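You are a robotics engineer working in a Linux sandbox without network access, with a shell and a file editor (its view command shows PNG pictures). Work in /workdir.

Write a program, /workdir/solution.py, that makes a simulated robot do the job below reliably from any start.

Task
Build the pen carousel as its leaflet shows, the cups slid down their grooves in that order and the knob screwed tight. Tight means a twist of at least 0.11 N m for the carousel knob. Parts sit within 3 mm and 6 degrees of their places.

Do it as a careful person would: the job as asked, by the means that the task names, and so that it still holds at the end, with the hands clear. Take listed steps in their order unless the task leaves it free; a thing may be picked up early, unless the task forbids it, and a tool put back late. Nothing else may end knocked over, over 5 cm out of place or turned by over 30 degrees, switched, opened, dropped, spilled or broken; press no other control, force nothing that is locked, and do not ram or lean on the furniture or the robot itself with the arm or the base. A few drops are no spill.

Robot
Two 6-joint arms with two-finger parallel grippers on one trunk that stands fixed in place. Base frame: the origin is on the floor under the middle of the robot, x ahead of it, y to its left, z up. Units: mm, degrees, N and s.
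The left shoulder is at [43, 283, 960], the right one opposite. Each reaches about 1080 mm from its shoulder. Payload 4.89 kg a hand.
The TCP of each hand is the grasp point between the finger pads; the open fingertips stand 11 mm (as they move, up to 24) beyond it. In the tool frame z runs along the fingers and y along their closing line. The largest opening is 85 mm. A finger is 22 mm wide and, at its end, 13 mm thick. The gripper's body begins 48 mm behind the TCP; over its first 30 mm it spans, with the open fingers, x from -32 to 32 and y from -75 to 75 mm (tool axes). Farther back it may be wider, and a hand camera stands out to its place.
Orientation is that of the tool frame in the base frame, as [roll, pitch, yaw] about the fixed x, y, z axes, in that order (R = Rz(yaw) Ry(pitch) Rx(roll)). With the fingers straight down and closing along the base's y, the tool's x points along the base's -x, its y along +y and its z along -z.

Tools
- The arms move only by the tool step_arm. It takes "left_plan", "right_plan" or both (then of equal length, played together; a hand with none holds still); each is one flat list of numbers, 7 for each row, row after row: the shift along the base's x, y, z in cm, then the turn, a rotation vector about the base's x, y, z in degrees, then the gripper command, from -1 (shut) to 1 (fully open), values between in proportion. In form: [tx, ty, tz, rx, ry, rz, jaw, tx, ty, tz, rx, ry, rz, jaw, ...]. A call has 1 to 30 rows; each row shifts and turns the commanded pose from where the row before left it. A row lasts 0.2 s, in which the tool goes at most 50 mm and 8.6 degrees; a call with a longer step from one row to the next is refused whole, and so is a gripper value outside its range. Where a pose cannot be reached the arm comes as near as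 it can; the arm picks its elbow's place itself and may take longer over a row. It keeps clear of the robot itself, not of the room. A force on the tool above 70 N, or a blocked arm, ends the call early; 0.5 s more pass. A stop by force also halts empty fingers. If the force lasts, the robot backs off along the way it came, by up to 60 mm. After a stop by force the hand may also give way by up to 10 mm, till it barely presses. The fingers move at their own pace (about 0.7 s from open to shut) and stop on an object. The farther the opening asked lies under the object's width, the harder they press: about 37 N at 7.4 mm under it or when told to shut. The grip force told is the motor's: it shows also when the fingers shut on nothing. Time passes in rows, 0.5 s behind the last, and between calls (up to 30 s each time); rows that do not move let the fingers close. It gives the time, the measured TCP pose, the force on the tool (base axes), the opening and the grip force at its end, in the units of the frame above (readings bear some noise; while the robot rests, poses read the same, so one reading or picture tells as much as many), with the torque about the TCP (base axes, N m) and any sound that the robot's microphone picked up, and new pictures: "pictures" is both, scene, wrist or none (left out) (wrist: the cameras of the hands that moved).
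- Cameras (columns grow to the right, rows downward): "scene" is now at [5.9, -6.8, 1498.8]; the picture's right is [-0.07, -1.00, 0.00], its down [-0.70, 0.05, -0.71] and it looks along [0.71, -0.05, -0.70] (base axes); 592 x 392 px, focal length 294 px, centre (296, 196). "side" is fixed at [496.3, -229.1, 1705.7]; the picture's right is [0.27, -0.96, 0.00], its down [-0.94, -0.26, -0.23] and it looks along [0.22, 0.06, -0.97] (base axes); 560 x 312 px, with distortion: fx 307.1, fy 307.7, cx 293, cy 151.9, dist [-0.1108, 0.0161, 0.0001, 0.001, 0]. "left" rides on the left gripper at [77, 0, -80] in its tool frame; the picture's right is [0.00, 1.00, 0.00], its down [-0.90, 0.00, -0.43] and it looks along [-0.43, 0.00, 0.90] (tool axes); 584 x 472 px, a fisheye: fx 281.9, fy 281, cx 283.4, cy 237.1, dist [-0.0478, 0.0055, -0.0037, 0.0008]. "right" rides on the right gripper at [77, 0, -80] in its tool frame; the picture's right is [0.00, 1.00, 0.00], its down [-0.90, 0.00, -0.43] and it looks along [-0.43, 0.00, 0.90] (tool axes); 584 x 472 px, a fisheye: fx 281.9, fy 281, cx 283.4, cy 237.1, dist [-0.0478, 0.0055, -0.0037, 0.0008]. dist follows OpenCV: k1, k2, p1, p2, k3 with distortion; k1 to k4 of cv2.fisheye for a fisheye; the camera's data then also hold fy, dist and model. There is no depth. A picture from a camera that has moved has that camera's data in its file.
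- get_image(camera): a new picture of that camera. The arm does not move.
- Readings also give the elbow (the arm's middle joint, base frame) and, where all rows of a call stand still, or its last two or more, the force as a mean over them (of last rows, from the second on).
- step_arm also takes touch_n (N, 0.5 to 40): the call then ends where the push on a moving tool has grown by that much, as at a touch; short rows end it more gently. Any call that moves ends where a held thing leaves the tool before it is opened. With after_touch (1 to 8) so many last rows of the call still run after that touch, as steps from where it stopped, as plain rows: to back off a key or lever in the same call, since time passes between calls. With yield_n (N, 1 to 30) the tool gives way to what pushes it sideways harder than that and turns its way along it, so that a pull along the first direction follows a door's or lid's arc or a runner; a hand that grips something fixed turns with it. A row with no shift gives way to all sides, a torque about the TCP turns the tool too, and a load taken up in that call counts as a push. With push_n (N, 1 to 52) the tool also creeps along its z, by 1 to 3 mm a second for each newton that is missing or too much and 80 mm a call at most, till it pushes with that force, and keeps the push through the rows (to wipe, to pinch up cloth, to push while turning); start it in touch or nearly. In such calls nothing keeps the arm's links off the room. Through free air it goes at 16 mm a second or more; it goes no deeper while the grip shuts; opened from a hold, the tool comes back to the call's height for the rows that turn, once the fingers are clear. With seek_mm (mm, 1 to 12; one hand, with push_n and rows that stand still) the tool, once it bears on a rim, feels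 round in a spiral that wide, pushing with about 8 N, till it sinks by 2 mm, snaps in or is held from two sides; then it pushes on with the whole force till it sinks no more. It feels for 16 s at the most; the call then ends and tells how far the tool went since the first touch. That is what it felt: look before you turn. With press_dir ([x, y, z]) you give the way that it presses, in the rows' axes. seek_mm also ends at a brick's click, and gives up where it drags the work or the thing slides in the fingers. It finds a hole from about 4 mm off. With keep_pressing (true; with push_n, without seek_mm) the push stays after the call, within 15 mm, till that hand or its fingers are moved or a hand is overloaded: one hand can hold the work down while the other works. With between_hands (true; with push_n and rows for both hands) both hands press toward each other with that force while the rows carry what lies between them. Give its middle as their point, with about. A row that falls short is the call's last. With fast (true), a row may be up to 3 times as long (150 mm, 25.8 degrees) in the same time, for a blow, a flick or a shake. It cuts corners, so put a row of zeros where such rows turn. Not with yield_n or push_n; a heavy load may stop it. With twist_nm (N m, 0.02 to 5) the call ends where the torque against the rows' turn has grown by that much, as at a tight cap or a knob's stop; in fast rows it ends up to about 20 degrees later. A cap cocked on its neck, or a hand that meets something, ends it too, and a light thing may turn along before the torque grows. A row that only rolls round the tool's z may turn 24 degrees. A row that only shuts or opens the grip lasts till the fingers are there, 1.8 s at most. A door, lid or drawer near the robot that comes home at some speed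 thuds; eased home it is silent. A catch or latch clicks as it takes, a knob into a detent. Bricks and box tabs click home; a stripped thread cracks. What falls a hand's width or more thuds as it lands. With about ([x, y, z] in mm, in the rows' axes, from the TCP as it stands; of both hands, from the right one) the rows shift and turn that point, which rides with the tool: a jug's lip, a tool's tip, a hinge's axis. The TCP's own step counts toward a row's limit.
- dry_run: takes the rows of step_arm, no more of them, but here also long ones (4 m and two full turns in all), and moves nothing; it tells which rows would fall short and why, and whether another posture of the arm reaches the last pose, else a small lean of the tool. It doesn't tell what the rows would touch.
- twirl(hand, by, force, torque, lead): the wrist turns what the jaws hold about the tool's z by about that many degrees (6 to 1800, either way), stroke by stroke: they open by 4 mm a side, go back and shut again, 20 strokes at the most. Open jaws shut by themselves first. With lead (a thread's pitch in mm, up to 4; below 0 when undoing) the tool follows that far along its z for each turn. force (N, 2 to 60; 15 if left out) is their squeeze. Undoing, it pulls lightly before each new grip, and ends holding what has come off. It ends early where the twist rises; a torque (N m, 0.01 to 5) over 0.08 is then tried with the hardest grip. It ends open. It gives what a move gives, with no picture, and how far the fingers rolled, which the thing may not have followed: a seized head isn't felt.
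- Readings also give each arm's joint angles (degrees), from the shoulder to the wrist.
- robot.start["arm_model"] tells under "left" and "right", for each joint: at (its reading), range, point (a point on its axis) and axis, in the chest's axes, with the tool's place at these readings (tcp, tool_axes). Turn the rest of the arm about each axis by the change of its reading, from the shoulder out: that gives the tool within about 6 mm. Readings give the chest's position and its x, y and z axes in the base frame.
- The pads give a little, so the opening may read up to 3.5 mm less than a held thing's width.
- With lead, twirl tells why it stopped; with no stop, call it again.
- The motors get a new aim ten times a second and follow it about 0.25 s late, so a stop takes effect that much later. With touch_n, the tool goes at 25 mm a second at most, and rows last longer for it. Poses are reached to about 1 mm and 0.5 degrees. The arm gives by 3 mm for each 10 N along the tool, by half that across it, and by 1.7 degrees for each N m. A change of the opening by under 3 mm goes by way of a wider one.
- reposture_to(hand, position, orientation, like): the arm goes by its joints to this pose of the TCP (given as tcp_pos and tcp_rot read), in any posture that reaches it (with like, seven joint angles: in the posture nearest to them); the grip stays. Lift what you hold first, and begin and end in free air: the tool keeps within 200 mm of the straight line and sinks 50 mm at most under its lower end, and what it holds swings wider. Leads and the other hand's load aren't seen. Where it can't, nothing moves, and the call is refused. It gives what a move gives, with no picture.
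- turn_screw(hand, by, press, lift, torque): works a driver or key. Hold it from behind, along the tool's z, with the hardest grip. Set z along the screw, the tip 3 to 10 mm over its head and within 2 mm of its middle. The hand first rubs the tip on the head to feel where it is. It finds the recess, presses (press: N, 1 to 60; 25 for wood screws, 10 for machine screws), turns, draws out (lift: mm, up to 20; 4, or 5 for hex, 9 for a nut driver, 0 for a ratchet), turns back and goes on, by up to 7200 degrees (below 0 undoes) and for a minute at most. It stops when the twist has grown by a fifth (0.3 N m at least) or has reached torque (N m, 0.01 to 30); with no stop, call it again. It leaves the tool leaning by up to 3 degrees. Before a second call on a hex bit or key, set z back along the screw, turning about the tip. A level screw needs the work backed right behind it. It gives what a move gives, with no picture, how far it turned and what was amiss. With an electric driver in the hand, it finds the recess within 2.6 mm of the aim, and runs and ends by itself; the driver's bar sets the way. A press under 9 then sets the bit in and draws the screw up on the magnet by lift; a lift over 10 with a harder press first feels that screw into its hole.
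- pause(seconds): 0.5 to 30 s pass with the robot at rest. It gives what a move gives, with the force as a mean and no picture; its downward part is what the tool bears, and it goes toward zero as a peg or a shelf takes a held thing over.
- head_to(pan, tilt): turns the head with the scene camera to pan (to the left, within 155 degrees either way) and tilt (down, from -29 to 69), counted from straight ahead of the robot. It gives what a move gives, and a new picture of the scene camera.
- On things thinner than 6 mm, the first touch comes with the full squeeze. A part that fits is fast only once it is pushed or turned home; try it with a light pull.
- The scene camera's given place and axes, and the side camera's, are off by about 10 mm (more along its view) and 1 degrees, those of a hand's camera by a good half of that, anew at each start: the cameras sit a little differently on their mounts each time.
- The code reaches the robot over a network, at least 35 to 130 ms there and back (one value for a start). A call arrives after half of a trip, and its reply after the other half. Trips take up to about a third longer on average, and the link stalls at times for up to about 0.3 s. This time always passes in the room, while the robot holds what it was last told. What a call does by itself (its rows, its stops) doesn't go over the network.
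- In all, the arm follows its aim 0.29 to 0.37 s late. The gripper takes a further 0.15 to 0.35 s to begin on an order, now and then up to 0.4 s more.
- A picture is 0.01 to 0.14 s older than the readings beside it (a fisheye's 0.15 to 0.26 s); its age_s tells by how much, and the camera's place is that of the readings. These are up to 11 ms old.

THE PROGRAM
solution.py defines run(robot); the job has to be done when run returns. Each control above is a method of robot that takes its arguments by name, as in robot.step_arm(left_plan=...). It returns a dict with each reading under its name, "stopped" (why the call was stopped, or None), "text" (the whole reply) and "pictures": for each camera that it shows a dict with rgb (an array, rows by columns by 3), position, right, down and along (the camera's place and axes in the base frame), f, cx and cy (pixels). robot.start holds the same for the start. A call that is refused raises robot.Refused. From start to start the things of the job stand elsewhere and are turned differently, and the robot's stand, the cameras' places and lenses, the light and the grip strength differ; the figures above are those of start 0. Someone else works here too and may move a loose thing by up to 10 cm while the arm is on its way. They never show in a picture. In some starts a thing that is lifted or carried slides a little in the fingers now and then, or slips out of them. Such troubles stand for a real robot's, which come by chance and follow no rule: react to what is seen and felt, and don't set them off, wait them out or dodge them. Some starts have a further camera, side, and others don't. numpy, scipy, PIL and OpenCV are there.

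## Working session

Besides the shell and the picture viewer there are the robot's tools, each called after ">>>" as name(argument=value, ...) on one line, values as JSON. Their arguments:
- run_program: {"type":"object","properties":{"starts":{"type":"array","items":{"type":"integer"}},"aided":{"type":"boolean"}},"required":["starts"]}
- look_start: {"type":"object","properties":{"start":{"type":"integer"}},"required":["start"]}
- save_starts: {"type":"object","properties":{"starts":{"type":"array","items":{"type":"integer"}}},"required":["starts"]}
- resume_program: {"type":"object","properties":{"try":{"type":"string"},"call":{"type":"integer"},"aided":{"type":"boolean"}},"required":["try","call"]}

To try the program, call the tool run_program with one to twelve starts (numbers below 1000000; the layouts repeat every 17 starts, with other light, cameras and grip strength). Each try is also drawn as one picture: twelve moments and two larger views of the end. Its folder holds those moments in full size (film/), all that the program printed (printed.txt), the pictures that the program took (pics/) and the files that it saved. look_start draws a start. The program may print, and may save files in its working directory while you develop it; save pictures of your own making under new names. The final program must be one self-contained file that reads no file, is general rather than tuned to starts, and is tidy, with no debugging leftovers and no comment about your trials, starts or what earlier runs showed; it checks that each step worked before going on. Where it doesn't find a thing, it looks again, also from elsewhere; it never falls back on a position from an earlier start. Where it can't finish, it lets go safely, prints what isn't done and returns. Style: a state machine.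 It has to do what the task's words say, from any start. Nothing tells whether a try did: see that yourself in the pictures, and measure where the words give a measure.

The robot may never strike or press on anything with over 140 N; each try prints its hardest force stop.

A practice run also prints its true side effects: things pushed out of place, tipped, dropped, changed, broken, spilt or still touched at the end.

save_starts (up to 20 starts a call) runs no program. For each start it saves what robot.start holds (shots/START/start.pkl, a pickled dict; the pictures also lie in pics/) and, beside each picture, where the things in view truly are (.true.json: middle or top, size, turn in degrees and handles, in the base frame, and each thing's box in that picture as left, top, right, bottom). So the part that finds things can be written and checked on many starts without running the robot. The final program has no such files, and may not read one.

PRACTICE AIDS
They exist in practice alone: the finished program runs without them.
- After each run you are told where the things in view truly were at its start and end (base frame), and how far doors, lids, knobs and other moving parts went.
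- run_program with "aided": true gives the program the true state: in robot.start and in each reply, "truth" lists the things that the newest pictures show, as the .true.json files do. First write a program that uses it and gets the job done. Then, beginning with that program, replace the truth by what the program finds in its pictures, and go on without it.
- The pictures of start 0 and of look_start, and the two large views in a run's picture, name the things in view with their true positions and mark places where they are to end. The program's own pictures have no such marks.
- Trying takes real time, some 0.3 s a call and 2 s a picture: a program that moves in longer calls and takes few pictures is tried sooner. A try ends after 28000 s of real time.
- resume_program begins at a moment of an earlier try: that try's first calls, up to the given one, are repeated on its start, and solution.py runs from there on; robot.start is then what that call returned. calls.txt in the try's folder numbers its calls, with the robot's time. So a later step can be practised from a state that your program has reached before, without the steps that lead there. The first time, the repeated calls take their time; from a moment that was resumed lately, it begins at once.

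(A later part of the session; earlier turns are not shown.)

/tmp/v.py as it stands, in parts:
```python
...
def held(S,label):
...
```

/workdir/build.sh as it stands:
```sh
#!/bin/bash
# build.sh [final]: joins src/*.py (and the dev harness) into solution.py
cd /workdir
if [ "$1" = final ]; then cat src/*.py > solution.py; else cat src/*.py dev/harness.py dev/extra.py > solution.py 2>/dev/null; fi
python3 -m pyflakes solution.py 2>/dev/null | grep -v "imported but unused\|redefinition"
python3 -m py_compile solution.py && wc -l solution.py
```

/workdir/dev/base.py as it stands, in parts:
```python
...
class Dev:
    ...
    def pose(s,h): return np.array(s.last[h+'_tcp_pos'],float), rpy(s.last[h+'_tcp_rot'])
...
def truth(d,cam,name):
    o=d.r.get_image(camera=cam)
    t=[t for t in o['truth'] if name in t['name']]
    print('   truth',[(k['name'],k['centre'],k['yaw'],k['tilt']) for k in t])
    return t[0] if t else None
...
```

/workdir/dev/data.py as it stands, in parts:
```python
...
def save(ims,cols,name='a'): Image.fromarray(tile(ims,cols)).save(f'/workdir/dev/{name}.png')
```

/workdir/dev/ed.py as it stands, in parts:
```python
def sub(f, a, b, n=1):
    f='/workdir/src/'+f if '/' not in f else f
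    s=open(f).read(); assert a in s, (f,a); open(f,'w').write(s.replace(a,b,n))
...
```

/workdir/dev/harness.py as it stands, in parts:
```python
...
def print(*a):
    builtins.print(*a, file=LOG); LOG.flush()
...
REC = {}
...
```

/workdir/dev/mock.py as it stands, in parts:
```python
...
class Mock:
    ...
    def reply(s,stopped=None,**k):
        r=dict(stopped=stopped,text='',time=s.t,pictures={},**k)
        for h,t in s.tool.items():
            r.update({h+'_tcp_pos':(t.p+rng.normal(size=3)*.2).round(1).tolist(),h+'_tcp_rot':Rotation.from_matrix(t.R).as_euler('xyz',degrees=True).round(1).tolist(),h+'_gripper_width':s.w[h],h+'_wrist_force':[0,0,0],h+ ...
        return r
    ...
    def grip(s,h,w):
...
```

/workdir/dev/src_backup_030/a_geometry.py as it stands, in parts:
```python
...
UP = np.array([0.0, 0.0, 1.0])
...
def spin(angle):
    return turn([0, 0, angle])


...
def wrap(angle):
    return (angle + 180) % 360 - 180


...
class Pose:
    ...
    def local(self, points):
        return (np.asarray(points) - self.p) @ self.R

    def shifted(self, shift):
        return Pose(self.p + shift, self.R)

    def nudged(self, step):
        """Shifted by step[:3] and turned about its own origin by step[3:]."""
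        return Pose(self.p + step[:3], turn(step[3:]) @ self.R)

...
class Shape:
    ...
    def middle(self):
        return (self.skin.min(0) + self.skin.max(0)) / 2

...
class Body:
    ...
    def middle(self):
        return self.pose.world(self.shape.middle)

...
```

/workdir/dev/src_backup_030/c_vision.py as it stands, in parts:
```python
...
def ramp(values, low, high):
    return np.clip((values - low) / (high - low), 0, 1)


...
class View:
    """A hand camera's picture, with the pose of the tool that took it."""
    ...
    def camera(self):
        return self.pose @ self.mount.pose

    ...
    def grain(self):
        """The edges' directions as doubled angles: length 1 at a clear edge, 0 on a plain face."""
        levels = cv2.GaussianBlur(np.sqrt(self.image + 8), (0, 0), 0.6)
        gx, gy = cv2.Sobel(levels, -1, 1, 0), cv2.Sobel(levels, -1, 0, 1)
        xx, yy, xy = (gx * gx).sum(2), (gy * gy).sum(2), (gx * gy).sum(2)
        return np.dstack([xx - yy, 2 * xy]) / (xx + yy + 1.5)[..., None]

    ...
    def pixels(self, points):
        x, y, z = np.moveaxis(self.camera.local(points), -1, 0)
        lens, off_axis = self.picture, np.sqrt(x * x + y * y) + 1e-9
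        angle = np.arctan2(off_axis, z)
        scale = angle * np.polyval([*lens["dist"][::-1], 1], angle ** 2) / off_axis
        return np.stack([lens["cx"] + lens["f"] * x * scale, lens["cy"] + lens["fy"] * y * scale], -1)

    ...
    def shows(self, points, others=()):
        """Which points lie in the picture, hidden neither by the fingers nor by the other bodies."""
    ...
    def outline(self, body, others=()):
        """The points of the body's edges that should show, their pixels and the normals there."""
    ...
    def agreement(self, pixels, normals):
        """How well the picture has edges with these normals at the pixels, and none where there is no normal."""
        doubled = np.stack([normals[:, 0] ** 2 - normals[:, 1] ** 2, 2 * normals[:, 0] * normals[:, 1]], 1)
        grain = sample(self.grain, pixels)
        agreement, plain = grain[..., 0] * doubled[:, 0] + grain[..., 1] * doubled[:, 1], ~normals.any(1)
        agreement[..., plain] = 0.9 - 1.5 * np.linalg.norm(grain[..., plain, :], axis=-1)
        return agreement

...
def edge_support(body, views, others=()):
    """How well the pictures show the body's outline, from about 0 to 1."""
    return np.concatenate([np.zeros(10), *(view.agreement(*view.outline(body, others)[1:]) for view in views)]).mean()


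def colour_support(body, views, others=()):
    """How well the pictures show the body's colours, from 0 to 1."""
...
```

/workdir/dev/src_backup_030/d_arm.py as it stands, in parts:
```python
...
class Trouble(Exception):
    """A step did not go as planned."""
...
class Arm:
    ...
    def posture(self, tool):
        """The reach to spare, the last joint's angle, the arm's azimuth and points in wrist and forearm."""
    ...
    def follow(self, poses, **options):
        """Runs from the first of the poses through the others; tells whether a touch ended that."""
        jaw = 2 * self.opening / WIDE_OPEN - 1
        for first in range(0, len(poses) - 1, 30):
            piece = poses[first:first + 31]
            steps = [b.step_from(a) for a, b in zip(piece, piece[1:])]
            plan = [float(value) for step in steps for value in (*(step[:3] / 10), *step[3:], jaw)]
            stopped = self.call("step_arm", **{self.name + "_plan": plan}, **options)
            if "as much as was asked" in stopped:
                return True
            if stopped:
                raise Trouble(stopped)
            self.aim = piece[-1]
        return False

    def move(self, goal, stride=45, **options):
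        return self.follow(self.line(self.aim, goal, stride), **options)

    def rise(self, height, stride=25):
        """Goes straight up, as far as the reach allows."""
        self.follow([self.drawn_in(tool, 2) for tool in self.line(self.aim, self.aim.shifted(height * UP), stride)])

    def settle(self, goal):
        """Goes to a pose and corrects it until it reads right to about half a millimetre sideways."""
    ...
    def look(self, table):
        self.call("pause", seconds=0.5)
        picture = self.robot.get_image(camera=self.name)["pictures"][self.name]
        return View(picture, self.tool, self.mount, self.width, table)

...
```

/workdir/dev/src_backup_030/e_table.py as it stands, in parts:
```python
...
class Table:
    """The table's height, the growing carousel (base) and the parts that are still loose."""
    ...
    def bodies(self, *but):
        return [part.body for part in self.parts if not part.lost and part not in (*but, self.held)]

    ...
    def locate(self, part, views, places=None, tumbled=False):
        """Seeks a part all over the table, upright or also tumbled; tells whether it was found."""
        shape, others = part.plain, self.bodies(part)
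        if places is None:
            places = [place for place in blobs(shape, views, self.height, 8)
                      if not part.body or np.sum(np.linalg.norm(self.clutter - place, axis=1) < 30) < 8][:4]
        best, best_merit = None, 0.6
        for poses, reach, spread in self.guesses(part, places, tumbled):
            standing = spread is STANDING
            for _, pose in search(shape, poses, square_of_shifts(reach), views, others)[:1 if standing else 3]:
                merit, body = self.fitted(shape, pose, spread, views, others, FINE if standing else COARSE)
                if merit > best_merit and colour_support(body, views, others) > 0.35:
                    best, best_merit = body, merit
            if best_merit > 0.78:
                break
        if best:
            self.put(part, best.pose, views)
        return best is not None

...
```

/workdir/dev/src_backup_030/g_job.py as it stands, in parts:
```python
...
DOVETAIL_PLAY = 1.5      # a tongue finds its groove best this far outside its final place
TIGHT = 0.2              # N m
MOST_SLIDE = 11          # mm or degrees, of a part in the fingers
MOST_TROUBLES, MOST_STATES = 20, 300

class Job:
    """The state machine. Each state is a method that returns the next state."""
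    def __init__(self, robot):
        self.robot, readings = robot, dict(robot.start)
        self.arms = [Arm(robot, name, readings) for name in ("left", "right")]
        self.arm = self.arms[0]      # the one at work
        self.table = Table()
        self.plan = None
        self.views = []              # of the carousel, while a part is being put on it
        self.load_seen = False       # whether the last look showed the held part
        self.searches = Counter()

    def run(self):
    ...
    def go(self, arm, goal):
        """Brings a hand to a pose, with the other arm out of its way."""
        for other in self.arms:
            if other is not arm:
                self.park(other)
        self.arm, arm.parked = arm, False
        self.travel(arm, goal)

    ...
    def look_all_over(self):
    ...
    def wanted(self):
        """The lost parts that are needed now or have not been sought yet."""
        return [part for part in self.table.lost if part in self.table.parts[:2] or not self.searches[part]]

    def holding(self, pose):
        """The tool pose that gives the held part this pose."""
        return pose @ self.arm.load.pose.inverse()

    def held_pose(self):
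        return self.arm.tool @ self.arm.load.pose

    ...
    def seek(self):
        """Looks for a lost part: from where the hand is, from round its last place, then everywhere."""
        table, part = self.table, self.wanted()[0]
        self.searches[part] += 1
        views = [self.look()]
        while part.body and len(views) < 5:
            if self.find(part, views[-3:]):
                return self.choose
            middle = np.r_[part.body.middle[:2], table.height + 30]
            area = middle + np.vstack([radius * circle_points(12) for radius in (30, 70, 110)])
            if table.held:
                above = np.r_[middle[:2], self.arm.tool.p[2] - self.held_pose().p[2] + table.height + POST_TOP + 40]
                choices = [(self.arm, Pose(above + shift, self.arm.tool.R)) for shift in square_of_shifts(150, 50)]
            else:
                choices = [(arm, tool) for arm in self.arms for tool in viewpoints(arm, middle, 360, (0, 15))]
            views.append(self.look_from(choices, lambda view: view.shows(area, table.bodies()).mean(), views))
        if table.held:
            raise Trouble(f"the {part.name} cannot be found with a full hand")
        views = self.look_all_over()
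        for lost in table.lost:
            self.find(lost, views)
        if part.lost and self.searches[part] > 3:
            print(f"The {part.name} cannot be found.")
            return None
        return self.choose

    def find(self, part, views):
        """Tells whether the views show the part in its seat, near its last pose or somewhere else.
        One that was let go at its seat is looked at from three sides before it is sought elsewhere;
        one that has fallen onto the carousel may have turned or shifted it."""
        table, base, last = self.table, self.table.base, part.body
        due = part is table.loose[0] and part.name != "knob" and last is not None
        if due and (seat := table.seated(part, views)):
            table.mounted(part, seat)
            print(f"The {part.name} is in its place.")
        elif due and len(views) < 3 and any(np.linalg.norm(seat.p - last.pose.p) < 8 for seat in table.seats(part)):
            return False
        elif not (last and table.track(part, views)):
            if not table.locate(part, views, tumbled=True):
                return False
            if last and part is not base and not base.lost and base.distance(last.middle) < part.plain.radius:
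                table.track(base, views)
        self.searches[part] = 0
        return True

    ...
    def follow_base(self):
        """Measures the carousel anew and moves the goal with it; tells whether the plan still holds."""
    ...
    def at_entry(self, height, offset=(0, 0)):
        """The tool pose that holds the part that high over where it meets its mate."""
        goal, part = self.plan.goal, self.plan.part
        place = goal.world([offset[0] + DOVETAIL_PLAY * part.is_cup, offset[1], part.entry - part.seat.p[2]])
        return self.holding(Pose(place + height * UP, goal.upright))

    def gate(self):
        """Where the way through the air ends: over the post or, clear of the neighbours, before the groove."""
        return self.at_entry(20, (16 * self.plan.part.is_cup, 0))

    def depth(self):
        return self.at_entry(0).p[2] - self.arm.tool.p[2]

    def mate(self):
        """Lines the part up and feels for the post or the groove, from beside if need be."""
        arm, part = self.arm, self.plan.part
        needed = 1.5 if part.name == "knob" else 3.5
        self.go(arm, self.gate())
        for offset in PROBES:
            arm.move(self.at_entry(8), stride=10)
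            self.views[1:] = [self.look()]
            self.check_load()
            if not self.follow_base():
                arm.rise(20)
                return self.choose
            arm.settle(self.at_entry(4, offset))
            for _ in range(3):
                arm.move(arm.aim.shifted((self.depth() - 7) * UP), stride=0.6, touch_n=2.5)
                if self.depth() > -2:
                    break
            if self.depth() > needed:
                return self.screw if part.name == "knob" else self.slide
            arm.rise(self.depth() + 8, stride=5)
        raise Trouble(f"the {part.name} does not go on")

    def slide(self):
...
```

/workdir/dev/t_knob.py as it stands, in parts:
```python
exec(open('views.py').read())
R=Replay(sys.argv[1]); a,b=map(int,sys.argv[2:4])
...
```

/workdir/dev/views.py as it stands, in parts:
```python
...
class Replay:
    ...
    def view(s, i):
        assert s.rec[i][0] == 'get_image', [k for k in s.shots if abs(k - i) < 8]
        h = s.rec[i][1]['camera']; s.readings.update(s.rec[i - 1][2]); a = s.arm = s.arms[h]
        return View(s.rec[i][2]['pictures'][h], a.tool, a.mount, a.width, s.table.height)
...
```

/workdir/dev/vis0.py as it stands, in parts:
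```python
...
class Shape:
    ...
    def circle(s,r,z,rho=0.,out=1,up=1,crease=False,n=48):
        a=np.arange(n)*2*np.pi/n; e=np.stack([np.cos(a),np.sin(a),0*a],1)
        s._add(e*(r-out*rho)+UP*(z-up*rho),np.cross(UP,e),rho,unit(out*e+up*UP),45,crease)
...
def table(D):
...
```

```bash
cd /workdir && cat dev/ed.py && PYTHONPATH=dev python3 - <<'E'
from ed import *
sub('src/g_job.py','''        needed = 1.5 if part.name == "knob" else 3.5
        self.go(arm, self.gate())''','''        self.go(arm, self.gate())''')
sub('src/g_job.py','''            if self.depth() > needed:
                return self.screw if part.name == "knob" else self.slide
            arm.rise(self.depth() + 8, stride=5)
        raise Trouble(f"the {part.name} does not go on")
''','''            if part.name != "knob" and self.depth() > 3.5:
                return self.slide
            if part.name == "knob" and self.start_thread():
                return self.screw
            arm.rise(self.depth() + 8, stride=5)
        raise Trouble(f"the {part.name} does not go on")

    def start_thread(self):
        """Presses the knob on, turns it back as far as the wrist needs and then half a turn ahead,
        all without letting go. Tells whether it then withstands a light pull."""
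        arm = self.arm
        for angle in (max(0, 20 - arm.posture(arm.tool)[1]), -180):
            knob = self.held_pose()
            arm.follow([self.holding(knob.nudged(step)) for step in np.linspace(0, [0, 0, 0, 0, 0, angle], 24)],
                       push_n=PRESS)
        if not arm.move(arm.aim.shifted(6 * UP), stride=0.5, touch_n=2 * PRESS):
            return False
        self.look()
        return True
''')
sub('src/g_job.py','''TIGHT = 0.2              # N m
''','''PRESS, TIGHT = 4, 0.2    # N and N m, for the knob
''')
sub('src/d_arm.py','''            self.aim = piece[-1]
''','''            self.aim = self.tool if "push_n" in options else piece[-1]
''')
sub('src/g_job.py','''        self.searches = Counter()
''','''        self.sought = set()          # the parts that have been sought since they were last seen
        self.sweeps = Counter()      # how often the whole table has been searched for each part
''')
sub('src/g_job.py','''or not self.searches[part]]''','''or part not in self.sought]''')
sub('src/g_job.py','''        self.searches[part] += 1
''','''        self.sought.add(part)
''')
sub('src/g_job.py','''        views = self.look_all_over()
        for lost in table.lost:
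            self.find(lost, views)
        if part.lost and self.searches[part] > 3:
            print(f"The {part.name} cannot be found.")
            return None
        return self.choose
''','''        if self.sweeps[part] == MOST_SWEEPS:
            print(f"The {part.name} cannot be found.")
            return None
        self.sweeps[part] += 1
        views = self.look_all_over()
        for lost in table.lost:
            self.find(lost, views)
        return self.choose
''')
sub('src/g_job.py','''        self.searches[part] = 0
''','''        self.sought.discard(part)
''')
sub('src/g_job.py','MOST_TROUBLES, MOST_STATES = 20, 300','MOST_SWEEPS, MOST_TROUBLES, MOST_STATES = 3, 20, 300')
E
grep -n "searches" -r src dev/*.py | grep -v backup | head; cat dev/t_held.py; ls /tmp/held_* 2>/dev/null | head -3; grep -n "push_n\|def twirl" dev/mock.py
```

```text
def sub(f, a, b, n=1):
    f='/workdir/src/'+f if '/' not in f else f
    s=open(f).read(); assert a in s, (f,a); open(f,'w').write(s.replace(a,b,n))
def between(f, a, b, new):
    f='/workdir/src/'+f if '/' not in f else f
    s=open(f).read(); i=s.index(a); j=s.index(b,i+1) if b else len(s); open(f,'w').write(s[:i]+new+s[j:])
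dev/lib_.py:1240:        self.searches = Counter()
dev/lib_.py:1298:        return [part for part in self.table.lost if part in self.table.parts[:2] or not self.searches[part]]
dev/lib_.py:1349:        self.searches[part] += 1
dev/lib_.py:1367:        if part.lost and self.searches[part] > 3:
dev/lib_.py:1380:        self.searches[part] = 0
"""t_held.py HALF [maxslide]: how often measure_load finds the reference after a slide"""
from views import *
import pickle, collections
cv2.setNumThreads(1)
S=pickle.load(open(f'/tmp/held_{sys.argv[1]}.pkl','rb')); rng=np.random.default_rng(1); P={p.name:p for p in kit()}
stats=collections.defaultdict(list); t0=time.process_time()
for s in S:
    part=P[s['name']]; shape=part.plain+tongue_shape(part.colour) if part.is_cup else part.plain
    pic=dict(s['pic'],rgb=cv2.imdecode(np.frombuffer(s['pic']['rgb'],np.uint8),1)); tool=Pose(*s['tool']); ref=Pose(*s['ref'])
    for slide in (0,rng.uniform(3,9),rng.uniform(9,20) if part.name not in('ring','knob') else rng.uniform(3,9)):
        v=View(pic,tool,Mount(Pose(*s['mount'])),s['width'],s['table']); arm=Arm.__new__(Arm)
        arm.load=Body(shape,tool.inverse()@ref.nudged(np.r_[rng.normal(size=2)*.8,slide+rng.normal()*.7,rng.normal(size=3)*.4]))
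        ok=arm.measure_load(v); got=tool@arm.load.pose; d=got.step_from(ref); e=edge_support(Body(shape,got),[View(pic,tool,v.mount,s['width'],s['table'])])
        bad=np.hypot(*d[:2])>1.2 or abs(d[2])>2.5
        stats['cup' if part.is_cup else part.name,'none' if slide==0 else 'small' if slide<9 else 'big'].append((bad,not ok,np.hypot(*d[:2])>5,e-s['e']))
        if (bad or not ok) and len(sys.argv)>2: print(s['run'],s['i'],s['name'],'slide %.0f'%slide,ok,d,'e %.2f ref %.2f'%(e,s['e']))
for k in sorted(stats): a=np.array(stats[k],float); print(k,len(a),'bad %d unseen %d gross %d  de %.3f'%(*a[:,:3].sum(0),a[:,3].mean()))
print('cpu per call %.2f'%((time.process_time()-t0)/len(S)/3))
/tmp/held_0.pkl
/tmp/held_1.pkl
126:    def twirl(s,hand,by,lead,**k):
```

```bash
cd /workdir && PYTHONPATH=dev python3 - <<'E'
from ed import *
sub('src/c_vision.py','''        """How well the picture has edges with these normals at the pixels, and none where there is no normal."""
''','''        """How well the picture has edges with these normals at the pixels, and none where there is no normal.
        A blank patch counts for something only if the edges round it are there."""
''')
sub('src/c_vision.py','''        agreement[..., plain] = 0.9 - 1.5 * np.linalg.norm(grain[..., plain, :], axis=-1)
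''','''        framed = ramp(agreement.sum(-1, keepdims=True) / (np.sum(~plain) + 10), 0.1, 0.3)
        agreement[..., plain] = 0.9 * framed - 1.5 * np.linalg.norm(grain[..., plain, :], axis=-1)
''')
E
cd dev && cat > /tmp/fp.py <<'E'
exec(open('views.py').read())
R=Replay('030_start192'); T=R.table; knob=R.part['knob']
for p in T.parts:
    if p is not knob and p is not T.base: p.lost=True
old=View.agreement
def parts(b,v):
    _,px,n=v.outline(b,T.bodies(knob)); a=v.agreement(px,n); pl=~n.any(1)
    return 'edges %d %.2f plain %d %.2f colour %.2f'%((~pl).sum(),a[~pl].mean(),pl.sum(),a[pl].mean() if pl.any() else 0,colour_support(b,[v]))
for j in [k for k in R.shots if k>262]:
    v=R.view(j); knob.lost=True
    ok=T.locate(knob,[v],tumbled=True)
    if ok: print(j,knob.body.pose.p,knob.body.pose.tilt,edge_support(knob.body,[v]),parts(knob.body,v),flush=True)
    if j>470: break
E
timeout 570 python3 /tmp/fp.py; ls ../runs | grep -c start; grep -l "locate knob True.*tilt [1-9]" ../runs/0*/trace.txt
```

```text
297 [ 793.82 -300.58  743.13] 76.91990855113583 0.6587291132503819 edges 30 0.88 plain 0 0.00 colour 0.49
319 [827.33  13.22 745.03] 84.89051700585519 0.6851312578745336 edges 29 0.92 plain 0 0.00 colour 0.41
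327 [744.01 141.2  745.54] 79.84868278939278 0.731735831147091 edges 29 0.98 plain 0 0.00 colour 0.49
329 [745.2  141.47 745.48] 80.33571258275444 0.6902427842411476 edges 30 0.92 plain 0 0.00 colour 0.48
373 [744.88 156.11 745.15] 77.03855148570955 0.7267590460617235 edges 30 0.97 plain 0 0.00 colour 0.44
387 [ 794.04 -299.84  743.11] 76.8594440712575 0.6583583425124191 edges 30 0.88 plain 0 0.00 colour 0.48
426 [ 792.49 -300.61  743.39] 77.25865821195312 0.6570963792587012 edges 30 0.88 plain 0 0.00 colour 0.47
448 [836.92  -6.84 745.61] 81.2983948291217 0.6874663116245033 edges 29 0.92 plain 0 0.00 colour 0.40
456 [741.91 155.92 745.53] 77.2842100576096 0.7358463377782049 edges 29 0.99 plain 0 0.00 colour 0.51
458 [740.78 155.58 745.7 ] 76.2158210314444 0.734668115281791 edges 29 0.99 plain 0 0.00 colour 0.51
239
../runs/021_start13/trace.txt
../runs/022_start12/trace.txt
../runs/022_start6/trace.txt
../runs/023_start15/trace.txt
../runs/023_start5/trace.txt
../runs/030_start192/trace.txt
```

```bash
cd /workdir && cp dev/src_backup_030/c_vision.py src/c_vision.py && cd dev && cat > /tmp/fp.py <<'E'
exec(open('views.py').read())
R=Replay('030_start192'); T=R.table; knob=R.part['knob']
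for p in T.parts:
    if p is not knob and p is not T.base: p.lost=True
ims=[]
for j in (297,319,329,458):
    v=R.view(j); knob.lost=True
    ok=T.locate(knob,[v],tumbled=True)
    whole=len(knob.plain.outline(knob.body.pose.local(v.camera.p))[0])
    print(j,ok,whole,len(v.outline(knob.body)[0]))
    im=cv2.resize(np.clip(v.picture['rgb']*1.6,0,255).astype(np.uint8),None,fx=5,fy=5,interpolation=cv2.INTER_CUBIC)
    for p in v.pixels(knob.body.skin): cv2.circle(im,tuple(((p+.5)*5).astype(int)),1,(0,255,255),-1)
    for p in v.outline(knob.body)[1]: cv2.circle(im,tuple(((p+.5)*5).astype(int)),2,(255,0,255),-1)
    for p in v.pixels(v.hiding[0].skin): cv2.circle(im,tuple(((p+.5)*5).astype(int)),2,(0,255,0),-1)
    c=(v.pixels(knob.body.middle[None])[0]*5).astype(int); ims.append(im[c[1]-200:c[1]+200,c[0]-200:c[0]+200])
save(ims,4)
E
python3 /tmp/fp.py
```

```text
297 True 56 30
319 True 58 29
329 True 57 30
458 True 57 29
```

View /workdir/dev/a.png

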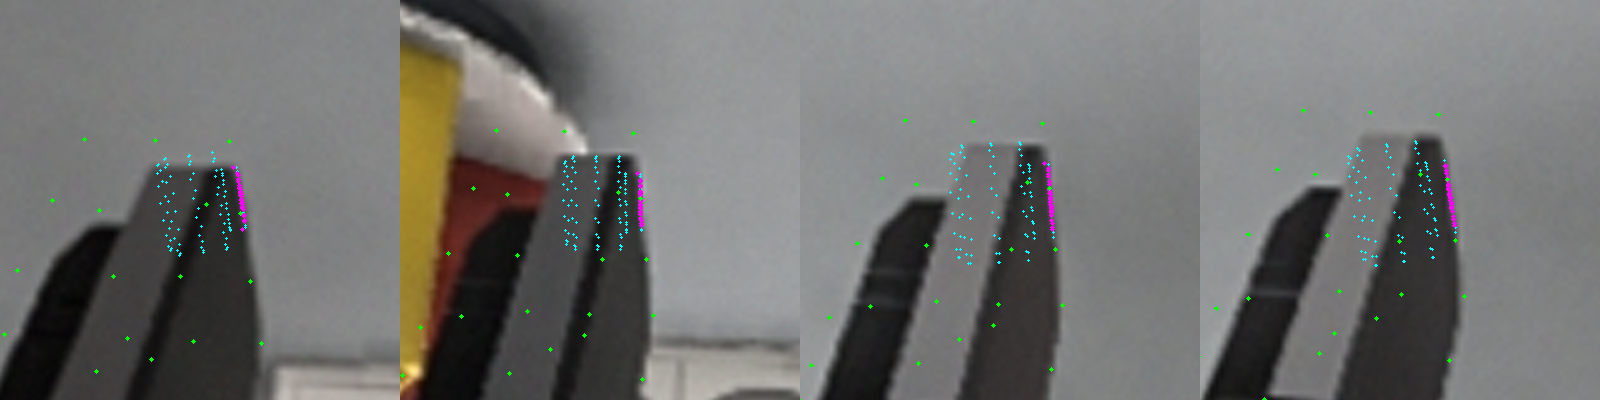

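```bash
cd /workdir && PYTHONPATH=dev python3 - <<'E'
from ed import *
sub('src/e_table.py','''                if merit > best_merit and colour_support(body, views, others) > 0.35:
''','''                in_sight = any(view.shows(body.middle[None], others)[0] for view in views)
                if merit > best_merit and in_sight and colour_support(body, views, others) > 0.35:
''')
E
cd dev && cat > /tmp/fp.py <<'E'
exec(open('views.py').read())
R=Replay('030_start192'); T=R.table; knob=R.part['knob']
for p in T.parts:
    if p is not knob and p is not T.base: p.lost=True
n=0
for j in [k for k in R.shots if k>262]:
    v=R.view(j); knob.lost=True; n+=1
    ok=T.locate(knob,[v],tumbled=True)
    if ok: print(j,knob.body.pose.p,knob.body.pose.tilt,edge_support(knob.body,[v]),flush=True)
    if j>470: break
print(n,'views')
E
timeout 570 python3 /tmp/fp.py; sed -n 60,150p mock.py
```

```text
53 views
        for k,b in {**s.B,**s.other}.items():
            if k not in mine and hand.gap(b)<-1: return 'hand-'+k
        if n:
            b=s.B[n]; g=s.mate(n)
            if b.skin[:,2].min()<Z-.2: return 'rest'
            if g and b.pose.p[2]<g.p[2]-.1: return 'rest'
            for k,o in {**s.B,**s.other}.items():
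                if k not in mine and not (g and k in ['foot']+s.on) and b.gap(o)<-.1: return ('rest' if k in('foot','turntable') and b.pose.tilt<5 else n+'-'+k)
    def free(s,n,pose,gap):
        b=s.B[n].at(pose); mine=s.group(n); cs=[s.B[k].at(pose@s.B[n].pose.inverse()@s.B[k].pose) for k in mine]
        return all(c.gap(o)>gap for c in cs for k,o in {**s.B,**s.other}.items() if k not in mine)
    def drop(s):
        n=s.held[1]; s.held=None; b=s.B[n]; g=s.mate(n); height=b.skin[:,2].min()-Z
        if g and (b.pose.p[2]<Z+s.P[n].entry or 'cup' not in n): b.pose=b.pose if n in s.on else g; s.on+=[n]*(n not in s.on); return
        for k in range(300):
            R=b.pose.upright if b.pose.tilt<25 else b.pose.R
            if height<15 and b.pose.tilt>25:
                R=turn(np.degrees(np.cross(R[:,np.abs(R[2]).argmax()]*np.sign(R[2,np.abs(R[2]).argmax()]),UP)))@R
            if height>15 and n not in('foot','turntable','ring'):
                R=spin(rng.uniform(0,360))@turn([0,rng.choice([0,90,90,180]),0])@QUARTERS[rng.integers(4) if 'cup' in n else 0]
            p=resting(s.P[n].plain,b.pose.world(s.P[n].plain.middle)+rng.normal(size=3)*(k*.5+height*.2*(n!='foot')),R,Z)
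            if s.free(n,p,0) and 570<p.p[0]<960 and -500<p.p[1]<240: break
        s.place(n,p)
        if height>3: s.note(n,'fell',round(height),'to',p.p.round(),'tilt',round(p.tilt))
    def grip(s,h,w):
        if w==s.jaw[h]: return
        s.jaw[h]=w; t=s.tool[h]
        if s.held and s.held[0]==h:
            if w>s.w[h]: s.drop(); s.w[h]=w
            return
        pad=grid(np.linspace(-10,10,11),np.arange(-s.w[h]/2,s.w[h]/2,.25),fingertip(w+20)-np.arange(3.5,36,1.5)) if w<s.w[h] else None
        for n,b in list(s.B.items())[::-1] if pad is not None else []:
            if np.linalg.norm(b.middle-t.p)>b.shape.radius+50: continue
            y=pad[Shape(LOOKS[n][0]).distance(b.pose.local(t.world(pad)))<0,1]
            if len(y) and np.ptp(y)>w:
                if n in s.on and n!='knob': s.on.remove(n)
                s.place(n,b.pose.shifted(-t.R[:,1]*(y.max()+y.min())/2)); s.w[h]=np.ptp(y); s.held=(h,n,t.inverse()@b.pose); return
        s.w[h]=w
    def step_arm(s,left_plan=None,right_plan=None,touch_n=None,**k):
        h='left' if left_plan else 'right'; rows=np.reshape(left_plan or right_plan,(-1,7)); s.t+=1
        if len(rows)>30 or np.linalg.norm(rows[:,:3],axis=1).max()>5 or np.linalg.norm(rows[:,3:6],axis=1).max()>8.6 or np.abs(rows[:,6]).max()>1: s.note('REFUSED'); raise s.Refused('bad rows')
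        for row in rows:
            s.grip(h,(row[6]+1)*42.5); d=np.r_[row[:3]*10,row[3:6]]; m=int(np.linalg.norm(d[:3])/(.5 if touch_n else 8))+1; s.t+=.2
            for _ in range(m):
                old=s.tool[h]; s.tool[h]=old.nudged(d/m); mine=s.held and s.held[0]==h
                if mine: s.place(s.held[1],s.tool[h]@s.held[2])
                why=s.blocked(h) if d.any() else None
                if why and not (d[2]>0 and not d[:2].round(1).any()):
                    s.tool[h]=old
                    if mine: s.place(s.held[1],old@s.held[2])
                    if why!='rest' or not touch_n: s.note('touch' if touch_n else 'COLLISION',why,old.p.round())
                    return s.reply('the force on the tool changed by as much as was asked' if touch_n else 'force')
            sp,roll=s.A[h].posture(s.tool[h])[:2]
            if sp<0 or abs(roll)>178: s.note('UNREACHABLE',round(sp),round(roll))
            if mine and np.linalg.norm(d[:3])>10:
                if rng.random()<SLIP/15: s.drop(); s.w[h]=0; return s.reply('the held thing left the tool')
                if rng.random()<SLIP/8 and s.held[1] not in('ring','foot'): s.held=(h,s.held[1],s.held[2].nudged(rng.normal(size=6)*[1.5*(s.held[1]!='turntable'),0,1.5,0,1.5,0])); s.note('slide')
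                if rng.random()<BIG and s.held[1] not in('ring','foot','knob') and s.held[2].p[2]<s.P[s.held[1]].grip+15 and s.B[s.held[1]].skin[:,2].min()>Z+22 and s.B[s.held[1]].pose.tilt<20 and s.free(s.held[1],s.B[s.held[1]].pose.shifted(-20*UP),1):
                    s.held=(h,s.held[1],s.tool[h].inverse()@s.B[s.held[1]].pose.shifted(-rng.uniform(12,17)*UP)); s.note('big slide',s.held[1])
            if not touch_n and rng.random()<s.moves:
                near=[n for n,b in s.B.items() if n not in s.on and not(s.held and s.held[1]==n) and d[2]<-10 and np.hypot(*(b.pose.p-s.tool[h].p)[:2])<60 and s.tool[h].p[2]>b.skin[:,2].max()+80]
                for n in near[:1]:
                    for _ in range(100):
                        p=s.B[n].pose.nudged(np.r_[spin(rng.uniform(0,360))[:,0]*rng.uniform(50,95),0,0,rng.uniform(-30,30)])
                        if s.free(n,p,12) and 590<p.p[0]<940 and -460<p.p[1]<210: s.place(n,p); s.note('moved',n,p.p.round()); s.moves*=.5; break
        return s.reply()
    def twirl(s,hand,by,lead,**k):
        s.t+=50
        if s.held: s.drop()
        b=s.B['knob']; s.w[hand]=s.jaw[hand]=47
        if 'knob' not in s.on: return s.reply()
        dz=min(by/360*lead,b.pose.p[2]-Z-138); b.pose=b.pose.shifted(-dz*UP); s.tool[hand]=s.tool[hand].shifted(-dz*UP); s.tight=b.pose.p[2]<Z+138.01
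        return s.reply('the twist at the wrist rose to the torque asked for' if s.tight else None)
    def get_image(s,camera):
        L=s.start['pictures'][camera]; H,W=L['rgb'].shape[:2]; cam=s.tool[camera]@s.mount[camera]
        if camera not in s.rays:
            u=(grid(np.arange(H*2)/2-.25,np.arange(W*2)/2-.25)-[L['cy'],L['cx']])/[L['fy'],L['f']]; d=np.hypot(*u.T)+1e-9; a=np.linspace(0,1.6,500)
            th=np.interp(d,a*np.polyval([*L['dist'][::-1],1],a*a),a); s.rays[camera]=np.c_[u[:,1]/d*np.sin(th),u[:,0]/d*np.sin(th),np.cos(th)].astype(np.float32)
        rays=s.rays[camera]@cam.R.T.astype(np.float32); im=np.full((len(rays),3),125,np.float32); zb=np.where(rays[:,2]<0,(Z-cam.p[2])/np.minimum(rays[:,2],-1e-6),1e9)+.3; truth=[]
        V=View(L,s.tool[camera],Mount(s.mount[camera]),85,Z); index=np.arange(H*W*4).reshape(H*2,W*2)
        things=[(n,b.pose,*LOOKS[n]) for n,b in s.B.items()]+[('',s.tool[camera],gripper_shape(round(s.w[camera])).solids[4:],(45,45,45))]
        for n,pose,solids,colour in things:
            for so in solids:
                px=V.pixels(pose.world(so.skin)); lo=np.clip(px.min(0)*2-8,0,None).astype(int); hi=np.clip(px.max(0)*2+8,0,None).astype(int); I=index[lo[1]:hi[1],lo[0]:hi[0]].ravel()
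                if not len(I): continue
                o=pose.local(cam.p); d=rays[I]@pose.R.astype(np.float32); den=d@so.planes[:,:3].T.astype(np.float32); t=-(so.planes[:,:3]@o+so.planes[:,3]).astype(np.float32)/np.where(den==0,1e-9,den)
                tin=np.where(den<0,t,-1e9); k=tin.argmax(1); tin=tin.max(1); hit=(tin<np.where(den>=0,t,1e9).min(1))&(tin>0)&(tin<zb[I])
                nl=so.planes[k[hit],:3]; f=(.72+.3*(nl@pose.R.T)@unit([.45,.25,1]))*texture(n,o+d[hit]*tin[hit,None],nl); zb[I[hit]]=tin[hit]; im[I[hit]]=f[:,None]*colour
            if n: truth.append(dict(name=TRUE_NAMES[n],centre=pose.world([-3*('cup' in n),0,s.P[n].plain.middle[2]]).round(1),yaw=direction(pose.R[:,0]),tilt=round(pose.tilt)))
        im=cv2.GaussianBlur(cv2.resize(im.reshape(H*2,W*2,3),(W,H),interpolation=cv2.INTER_AREA),(0,0),.5)+rng.normal(size=(H,W,3))*1.2
        return dict(text='',stopped=None,truth=truth,pictures={camera:dict(L,rgb=im.clip(0,255).astype(np.uint8))})
```

```bash
cd /workdir && PYTHONPATH=dev python3 - <<'E'
from ed import *
sub('dev/mock.py','''        for row in rows:
            s.grip(h,''','''        if 'push_n' in k: s.fast=s.held and s.held[1]=='knob' and bool(s.mate('knob'))
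        elif getattr(s,'fast',0): s.fast=0; return s.reply('the force on the tool changed by as much as was asked')
        for row in rows:
            s.grip(h,''')
E
cat > dev/extra_knob3.py <<'E'
# start_thread on the bare post, again and again, with deliberate misses
_cal = Table.calibrate
def calibrate(s, v, m):
    _cal(s, v, m); s.loose.insert(0, s.loose.pop())
Table.calibrate = calibrate
def say(s, what):
    arm = s.arm; s.look(); r = arm.readings; t = REC['r'].truth.get('carousel knob'); f = REC['r'].truth.get('carousel foot')
    print('  X %-12s depth %.1f F %s j %s TRUE %s tilt %s foot %s t %.0f' % (what, s.depth(), r[arm.name + '_mean force'], r[arm.name + '_joint angles'][-1], t['centre'], t['tilt'], f['centre'], REC['r'].t))
def mate(s):
    arm = s.arm
    s.go(arm, s.gate())
    for k, offset in enumerate([(0, 0), (3.5, 0), (0, 1.2), (-1.2, 0), (0, -2.2), (0, 0), (2, 0), (0, 0)]):
        if k == 5: s.plan.goal = s.plan.goal @ Pose(R=spin(wrap(-110 - arm.posture(s.at_entry(8))[1])))
        arm.move(s.at_entry(8), stride=10)
        s.views = [s.look()]
        s.follow_base()
        arm.settle(s.at_entry(4, offset))
        for _ in range(3):
            arm.move(arm.aim.shifted((s.depth() - 7) * UP), stride=0.6, touch_n=2.5)
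            if s.depth() > -2: break
        say(s, 'at %s,%s' % offset)
        ok = s.start_thread(); say(s, str(ok))
        if ok:
            if k == 7: return s.screw
            for _ in range(2):
                knob = s.held_pose(); arm.follow([s.holding(knob.nudged(step)) for step in np.linspace(0, [0, 0, 0.4, 0, 0, 130], 18)])
        if arm.move(arm.aim.shifted((s.depth() + 8) * UP), stride=1, touch_n=9): say(s, 'STUCK'); return None
    return None
Job.mate = mate
_choose = Job.choose
Job.choose = lambda s: None if s.table.built else _choose(s)
E
cp dev/extra_knob3.py dev/extra.py && ./build.sh
```

```text
2088 solution.py
```

>>> run_program(starts=[192,164,182,191], aided=true)

```text
start 192: the program ran to its end; ended at 421 s after 197 calls; force stops 0; side effects: none; picture: runs/032_start192/film.png
truly, at the start (base frame, mm): carousel foot middle [765.0, -78.0, 805.0], turned -105.0 degrees; bearing ring middle [619.0, 23.0, 734.0], turned 37.0 degrees; carousel turntable middle [782.0, 121.0, 786.0], turned -98.0 degrees; red pen cup middle [791.0, -388.0, 780.0], turned 141.0 degrees; yellow pen cup middle [898.0, -248.0, 774.0], turned 34.0 degrees; teal pen cup middle [790.0, -264.0, 768.0], turned -155.0 degrees; blue pen cup middle [683.0, -212.0, 762.0], turned 177.0 degrees; carousel knob middle [592.0, 219.0, 743.0], turned 59.0 degrees; teal washi tape roll middle [670.0, 300.0, 742.0], turned -90.0 degrees; yellow washi tape roll middle [780.0, 305.0, 737.0], turned -90.0 degrees; tape stand middle [710.0, 430.0, 761.0], turned -90.0 degrees
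truly, at the end (base frame, mm): carousel foot middle [761.0, -73.0, 805.0], turned 132.0 degrees; bearing ring middle [619.0, 23.0, 734.0], turned 37.0 degrees; carousel turntable middle [782.0, 121.0, 786.0], turned -98.0 degrees; red pen cup middle [791.0, -388.0, 780.0], turned 141.0 degrees; yellow pen cup middle [898.0, -248.0, 774.0], turned 34.0 degrees; teal pen cup middle [790.0, -264.0, 768.0], turned -155.0 degrees; blue pen cup middle [683.0, -212.0, 762.0], turned 177.0 degrees; carousel knob middle [761.0, -73.0, 886.0], turned 127.0 degrees; tape spindle middle [730.0, 570.0, 783.0], turned -90.0 degrees; tape stand middle [710.0, 430.0, 761.0], turned -90.0 degrees; teal washi tape roll middle [670.0, 300.0, 742.0], turned -90.0 degrees
built 0 t 420.7

start 164: the program ran to its end; ended at 631 s after 218 calls; force stops 0; side effects: none; picture: runs/032_start164/film.png
truly, at the start (base frame, mm): carousel foot middle [662.0, -70.0, 805.0], turned 33.0 degrees; bearing ring middle [717.0, -249.0, 734.0], turned -177.0 degrees; carousel turntable middle [813.0, 151.0, 786.0], turned -158.0 degrees; red pen cup middle [829.0, -117.0, 780.0], turned -110.0 degrees; yellow pen cup middle [903.0, -224.0, 774.0], turned 104.0 degrees; teal pen cup middle [805.0, -310.0, 768.0], turned -131.0 degrees; blue pen cup middle [641.0, -254.0, 762.0], turned 120.0 degrees; carousel knob middle [665.0, 179.0, 743.0], turned -122.0 degrees; teal washi tape roll middle [670.0, 300.0, 742.0], turned -90.0 degrees; yellow washi tape roll middle [780.0, 305.0, 737.0], turned -90.0 degrees; tape stand middle [710.0, 430.0, 761.0], turned -90.0 degrees; pink washi tape roll middle [860.0, 390.0, 737.0], turned -90.0 degrees; blue washi tape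 roll middle [860.0, 475.0, 740.0], turned -90.0 degrees; tape spindle middle [730.0, 570.0, 783.0], turned -90.0 degrees; tape stand leaflet middle [1039.0, 430.0, 863.0], turned -90.0 degrees; spindle cap middle [850.0, 560.0, 739.0], turned -90.0 degrees
truly, at the end (base frame, mm): carousel foot middle [659.0, -72.0, 805.0], turned -10.0 degrees; bearing ring middle [717.0, -249.0, 734.0], turned -177.0 degrees; carousel turntable middle [813.0, 151.0, 786.0], turned -158.0 degrees; red pen cup middle [829.0, -117.0, 780.0], turned -110.0 degrees; yellow pen cup middle [903.0, -224.0, 774.0], turned 104.0 degrees; teal pen cup middle [805.0, -310.0, 768.0], turned -131.0 degrees; blue pen cup middle [641.0, -254.0, 762.0], turned 120.0 degrees; carousel knob middle [659.0, -72.0, 881.0], turned 144.0 degrees; tape spindle middle [730.0, 570.0, 783.0], turned -90.0 degrees; tape stand middle [710.0, 430.0, 761.0], turned -90.0 degrees; teal washi tape roll middle [670.0, 300.0, 742.0], turned -90.0 degrees
built 1 t 630.9

start 182: the program ran to its end; ended at 422 s after 202 calls; force stops 0; side effects: none; picture: runs/032_start182/film.png
truly, at the start (base frame, mm): carousel foot middle [730.0, -60.0, 805.0], turned -90.0 degrees; bearing ring middle [906.0, -113.0, 734.0], turned -145.0 degrees; carousel turntable middle [841.0, 122.0, 786.0], turned -91.0 degrees; red pen cup middle [652.0, -367.0, 780.0], turned 61.0 degrees; yellow pen cup middle [660.0, -226.0, 774.0], turned -62.0 degrees; teal pen cup middle [855.0, -203.0, 768.0], turned -77.0 degrees; blue pen cup middle [737.0, -398.0, 762.0], turned 9.0 degrees; carousel knob middle [625.0, 6.0, 743.0], turned 180.0 degrees; teal washi tape roll middle [670.0, 300.0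, 742.0], turned -90.0 degrees; yellow washi tape roll middle [780.0, 305.0, 737.0], turned -90.0 degrees; tape stand middle [710.0, 430.0, 761.0], turned -90.0 degrees; pink washi tape roll middle [860.0, 390.0, 737.0], turned -90.0 degrees; blue washi tape roll middle [860.0, 475.0, 740.0], turned -90.0 degrees
truly, at the end (base frame, mm): carousel foot middle [726.0, -73.0, 805.0], turned -38.0 degrees; bearing ring middle [906.0, -113.0, 734.0], turned -145.0 degrees; carousel turntable middle [841.0, 122.0, 786.0], turned -91.0 degrees; red pen cup middle [652.0, -367.0, 780.0], turned 61.0 degrees; yellow pen cup middle [660.0, -226.0, 774.0], turned -62.0 degrees; teal pen cup middle [855.0, -203.0, 768.0], turned -77.0 degrees; blue pen cup middle [737.0, -398.0, 762.0], turned 9.0 degrees; carousel knob middle [726.0, -73.0, 887.0], turned -94.0 degrees; tape spindle middle [730.0, 570.0, 783.0], turned -90.0 degrees; tape stand middle [710.0, 430.0, 761.0], turned -90.0 degrees; teal washi tape roll middle [670.0, 300.0, 742.0], turned -90.0 degrees
built 0 t 421.5

start 191: the program ran to its end; ended at 402 s after 198 calls; force stops 0; side effects: none; picture: runs/032_start191/film.png
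truly, at the start (base frame, mm): carousel foot middle [709.0, -62.0, 805.0], turned -86.0 degrees; bearing ring middle [892.0, -99.0, 734.0], turned 97.0 degrees; carousel turntable middle [751.0, 124.0, 786.0], turned -95.0 degrees; red pen cup middle [665.0, -233.0, 780.0], turned 69.0 degrees; yellow pen cup middle [764.0, -248.0, 774.0], turned -77.0 degrees; teal pen cup middle [834.0, -352.0, 768.0], turned 75.0 degrees; blue pen cup middle [856.0, -186.0, 762.0], turned 7.0 degrees; carousel knob middle [878.0, 85.0, 743.0], turned 51.0 degrees; teal washi tape roll middle [670.0, 300.0, 742.0], turned -90.0 degrees; yellow washi tape roll middle [780.0, 305.0, 737.0], turned -90.0 degrees; tape stand middle [710.0, 430.0, 761.0], turned -90.0 degrees; pink washi tape roll middle [860.0, 390.0, 737.0], turned -90.0 degrees; tape spindle middle [730.0, 570.0, 783.0], turned -90.0 degrees; blue washi tape roll middle [860.0, 475.0, 740.0], turned -90.0 degrees
truly, at the end (base frame, mm): carousel foot middle [706.0, -59.0, 805.0], turned -174.0 degrees; bearing ring middle [892.0, -99.0, 734.0], turned 97.0 degrees; carousel turntable middle [751.0, 124.0, 786.0], turned -95.0 degrees; red pen cup middle [665.0, -233.0, 780.0], turned 69.0 degrees; yellow pen cup middle [764.0, -248.0, 774.0], turned -77.0 degrees; teal pen cup middle [834.0, -352.0, 768.0], turned 75.0 degrees; blue pen cup middle [856.0, -186.0, 762.0], turned 7.0 degrees; carousel knob middle [706.0, -59.0, 886.0], turned 173.0 degrees; tape spindle middle [730.0, 570.0, 783.0], turned -90.0 degrees; tape stand middle [710.0, 430.0, 761.0], turned -90.0 degrees; teal washi tape roll middle [670.0, 300.0, 742.0], turned -90.0 degrees
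built 0 t 401.7
```

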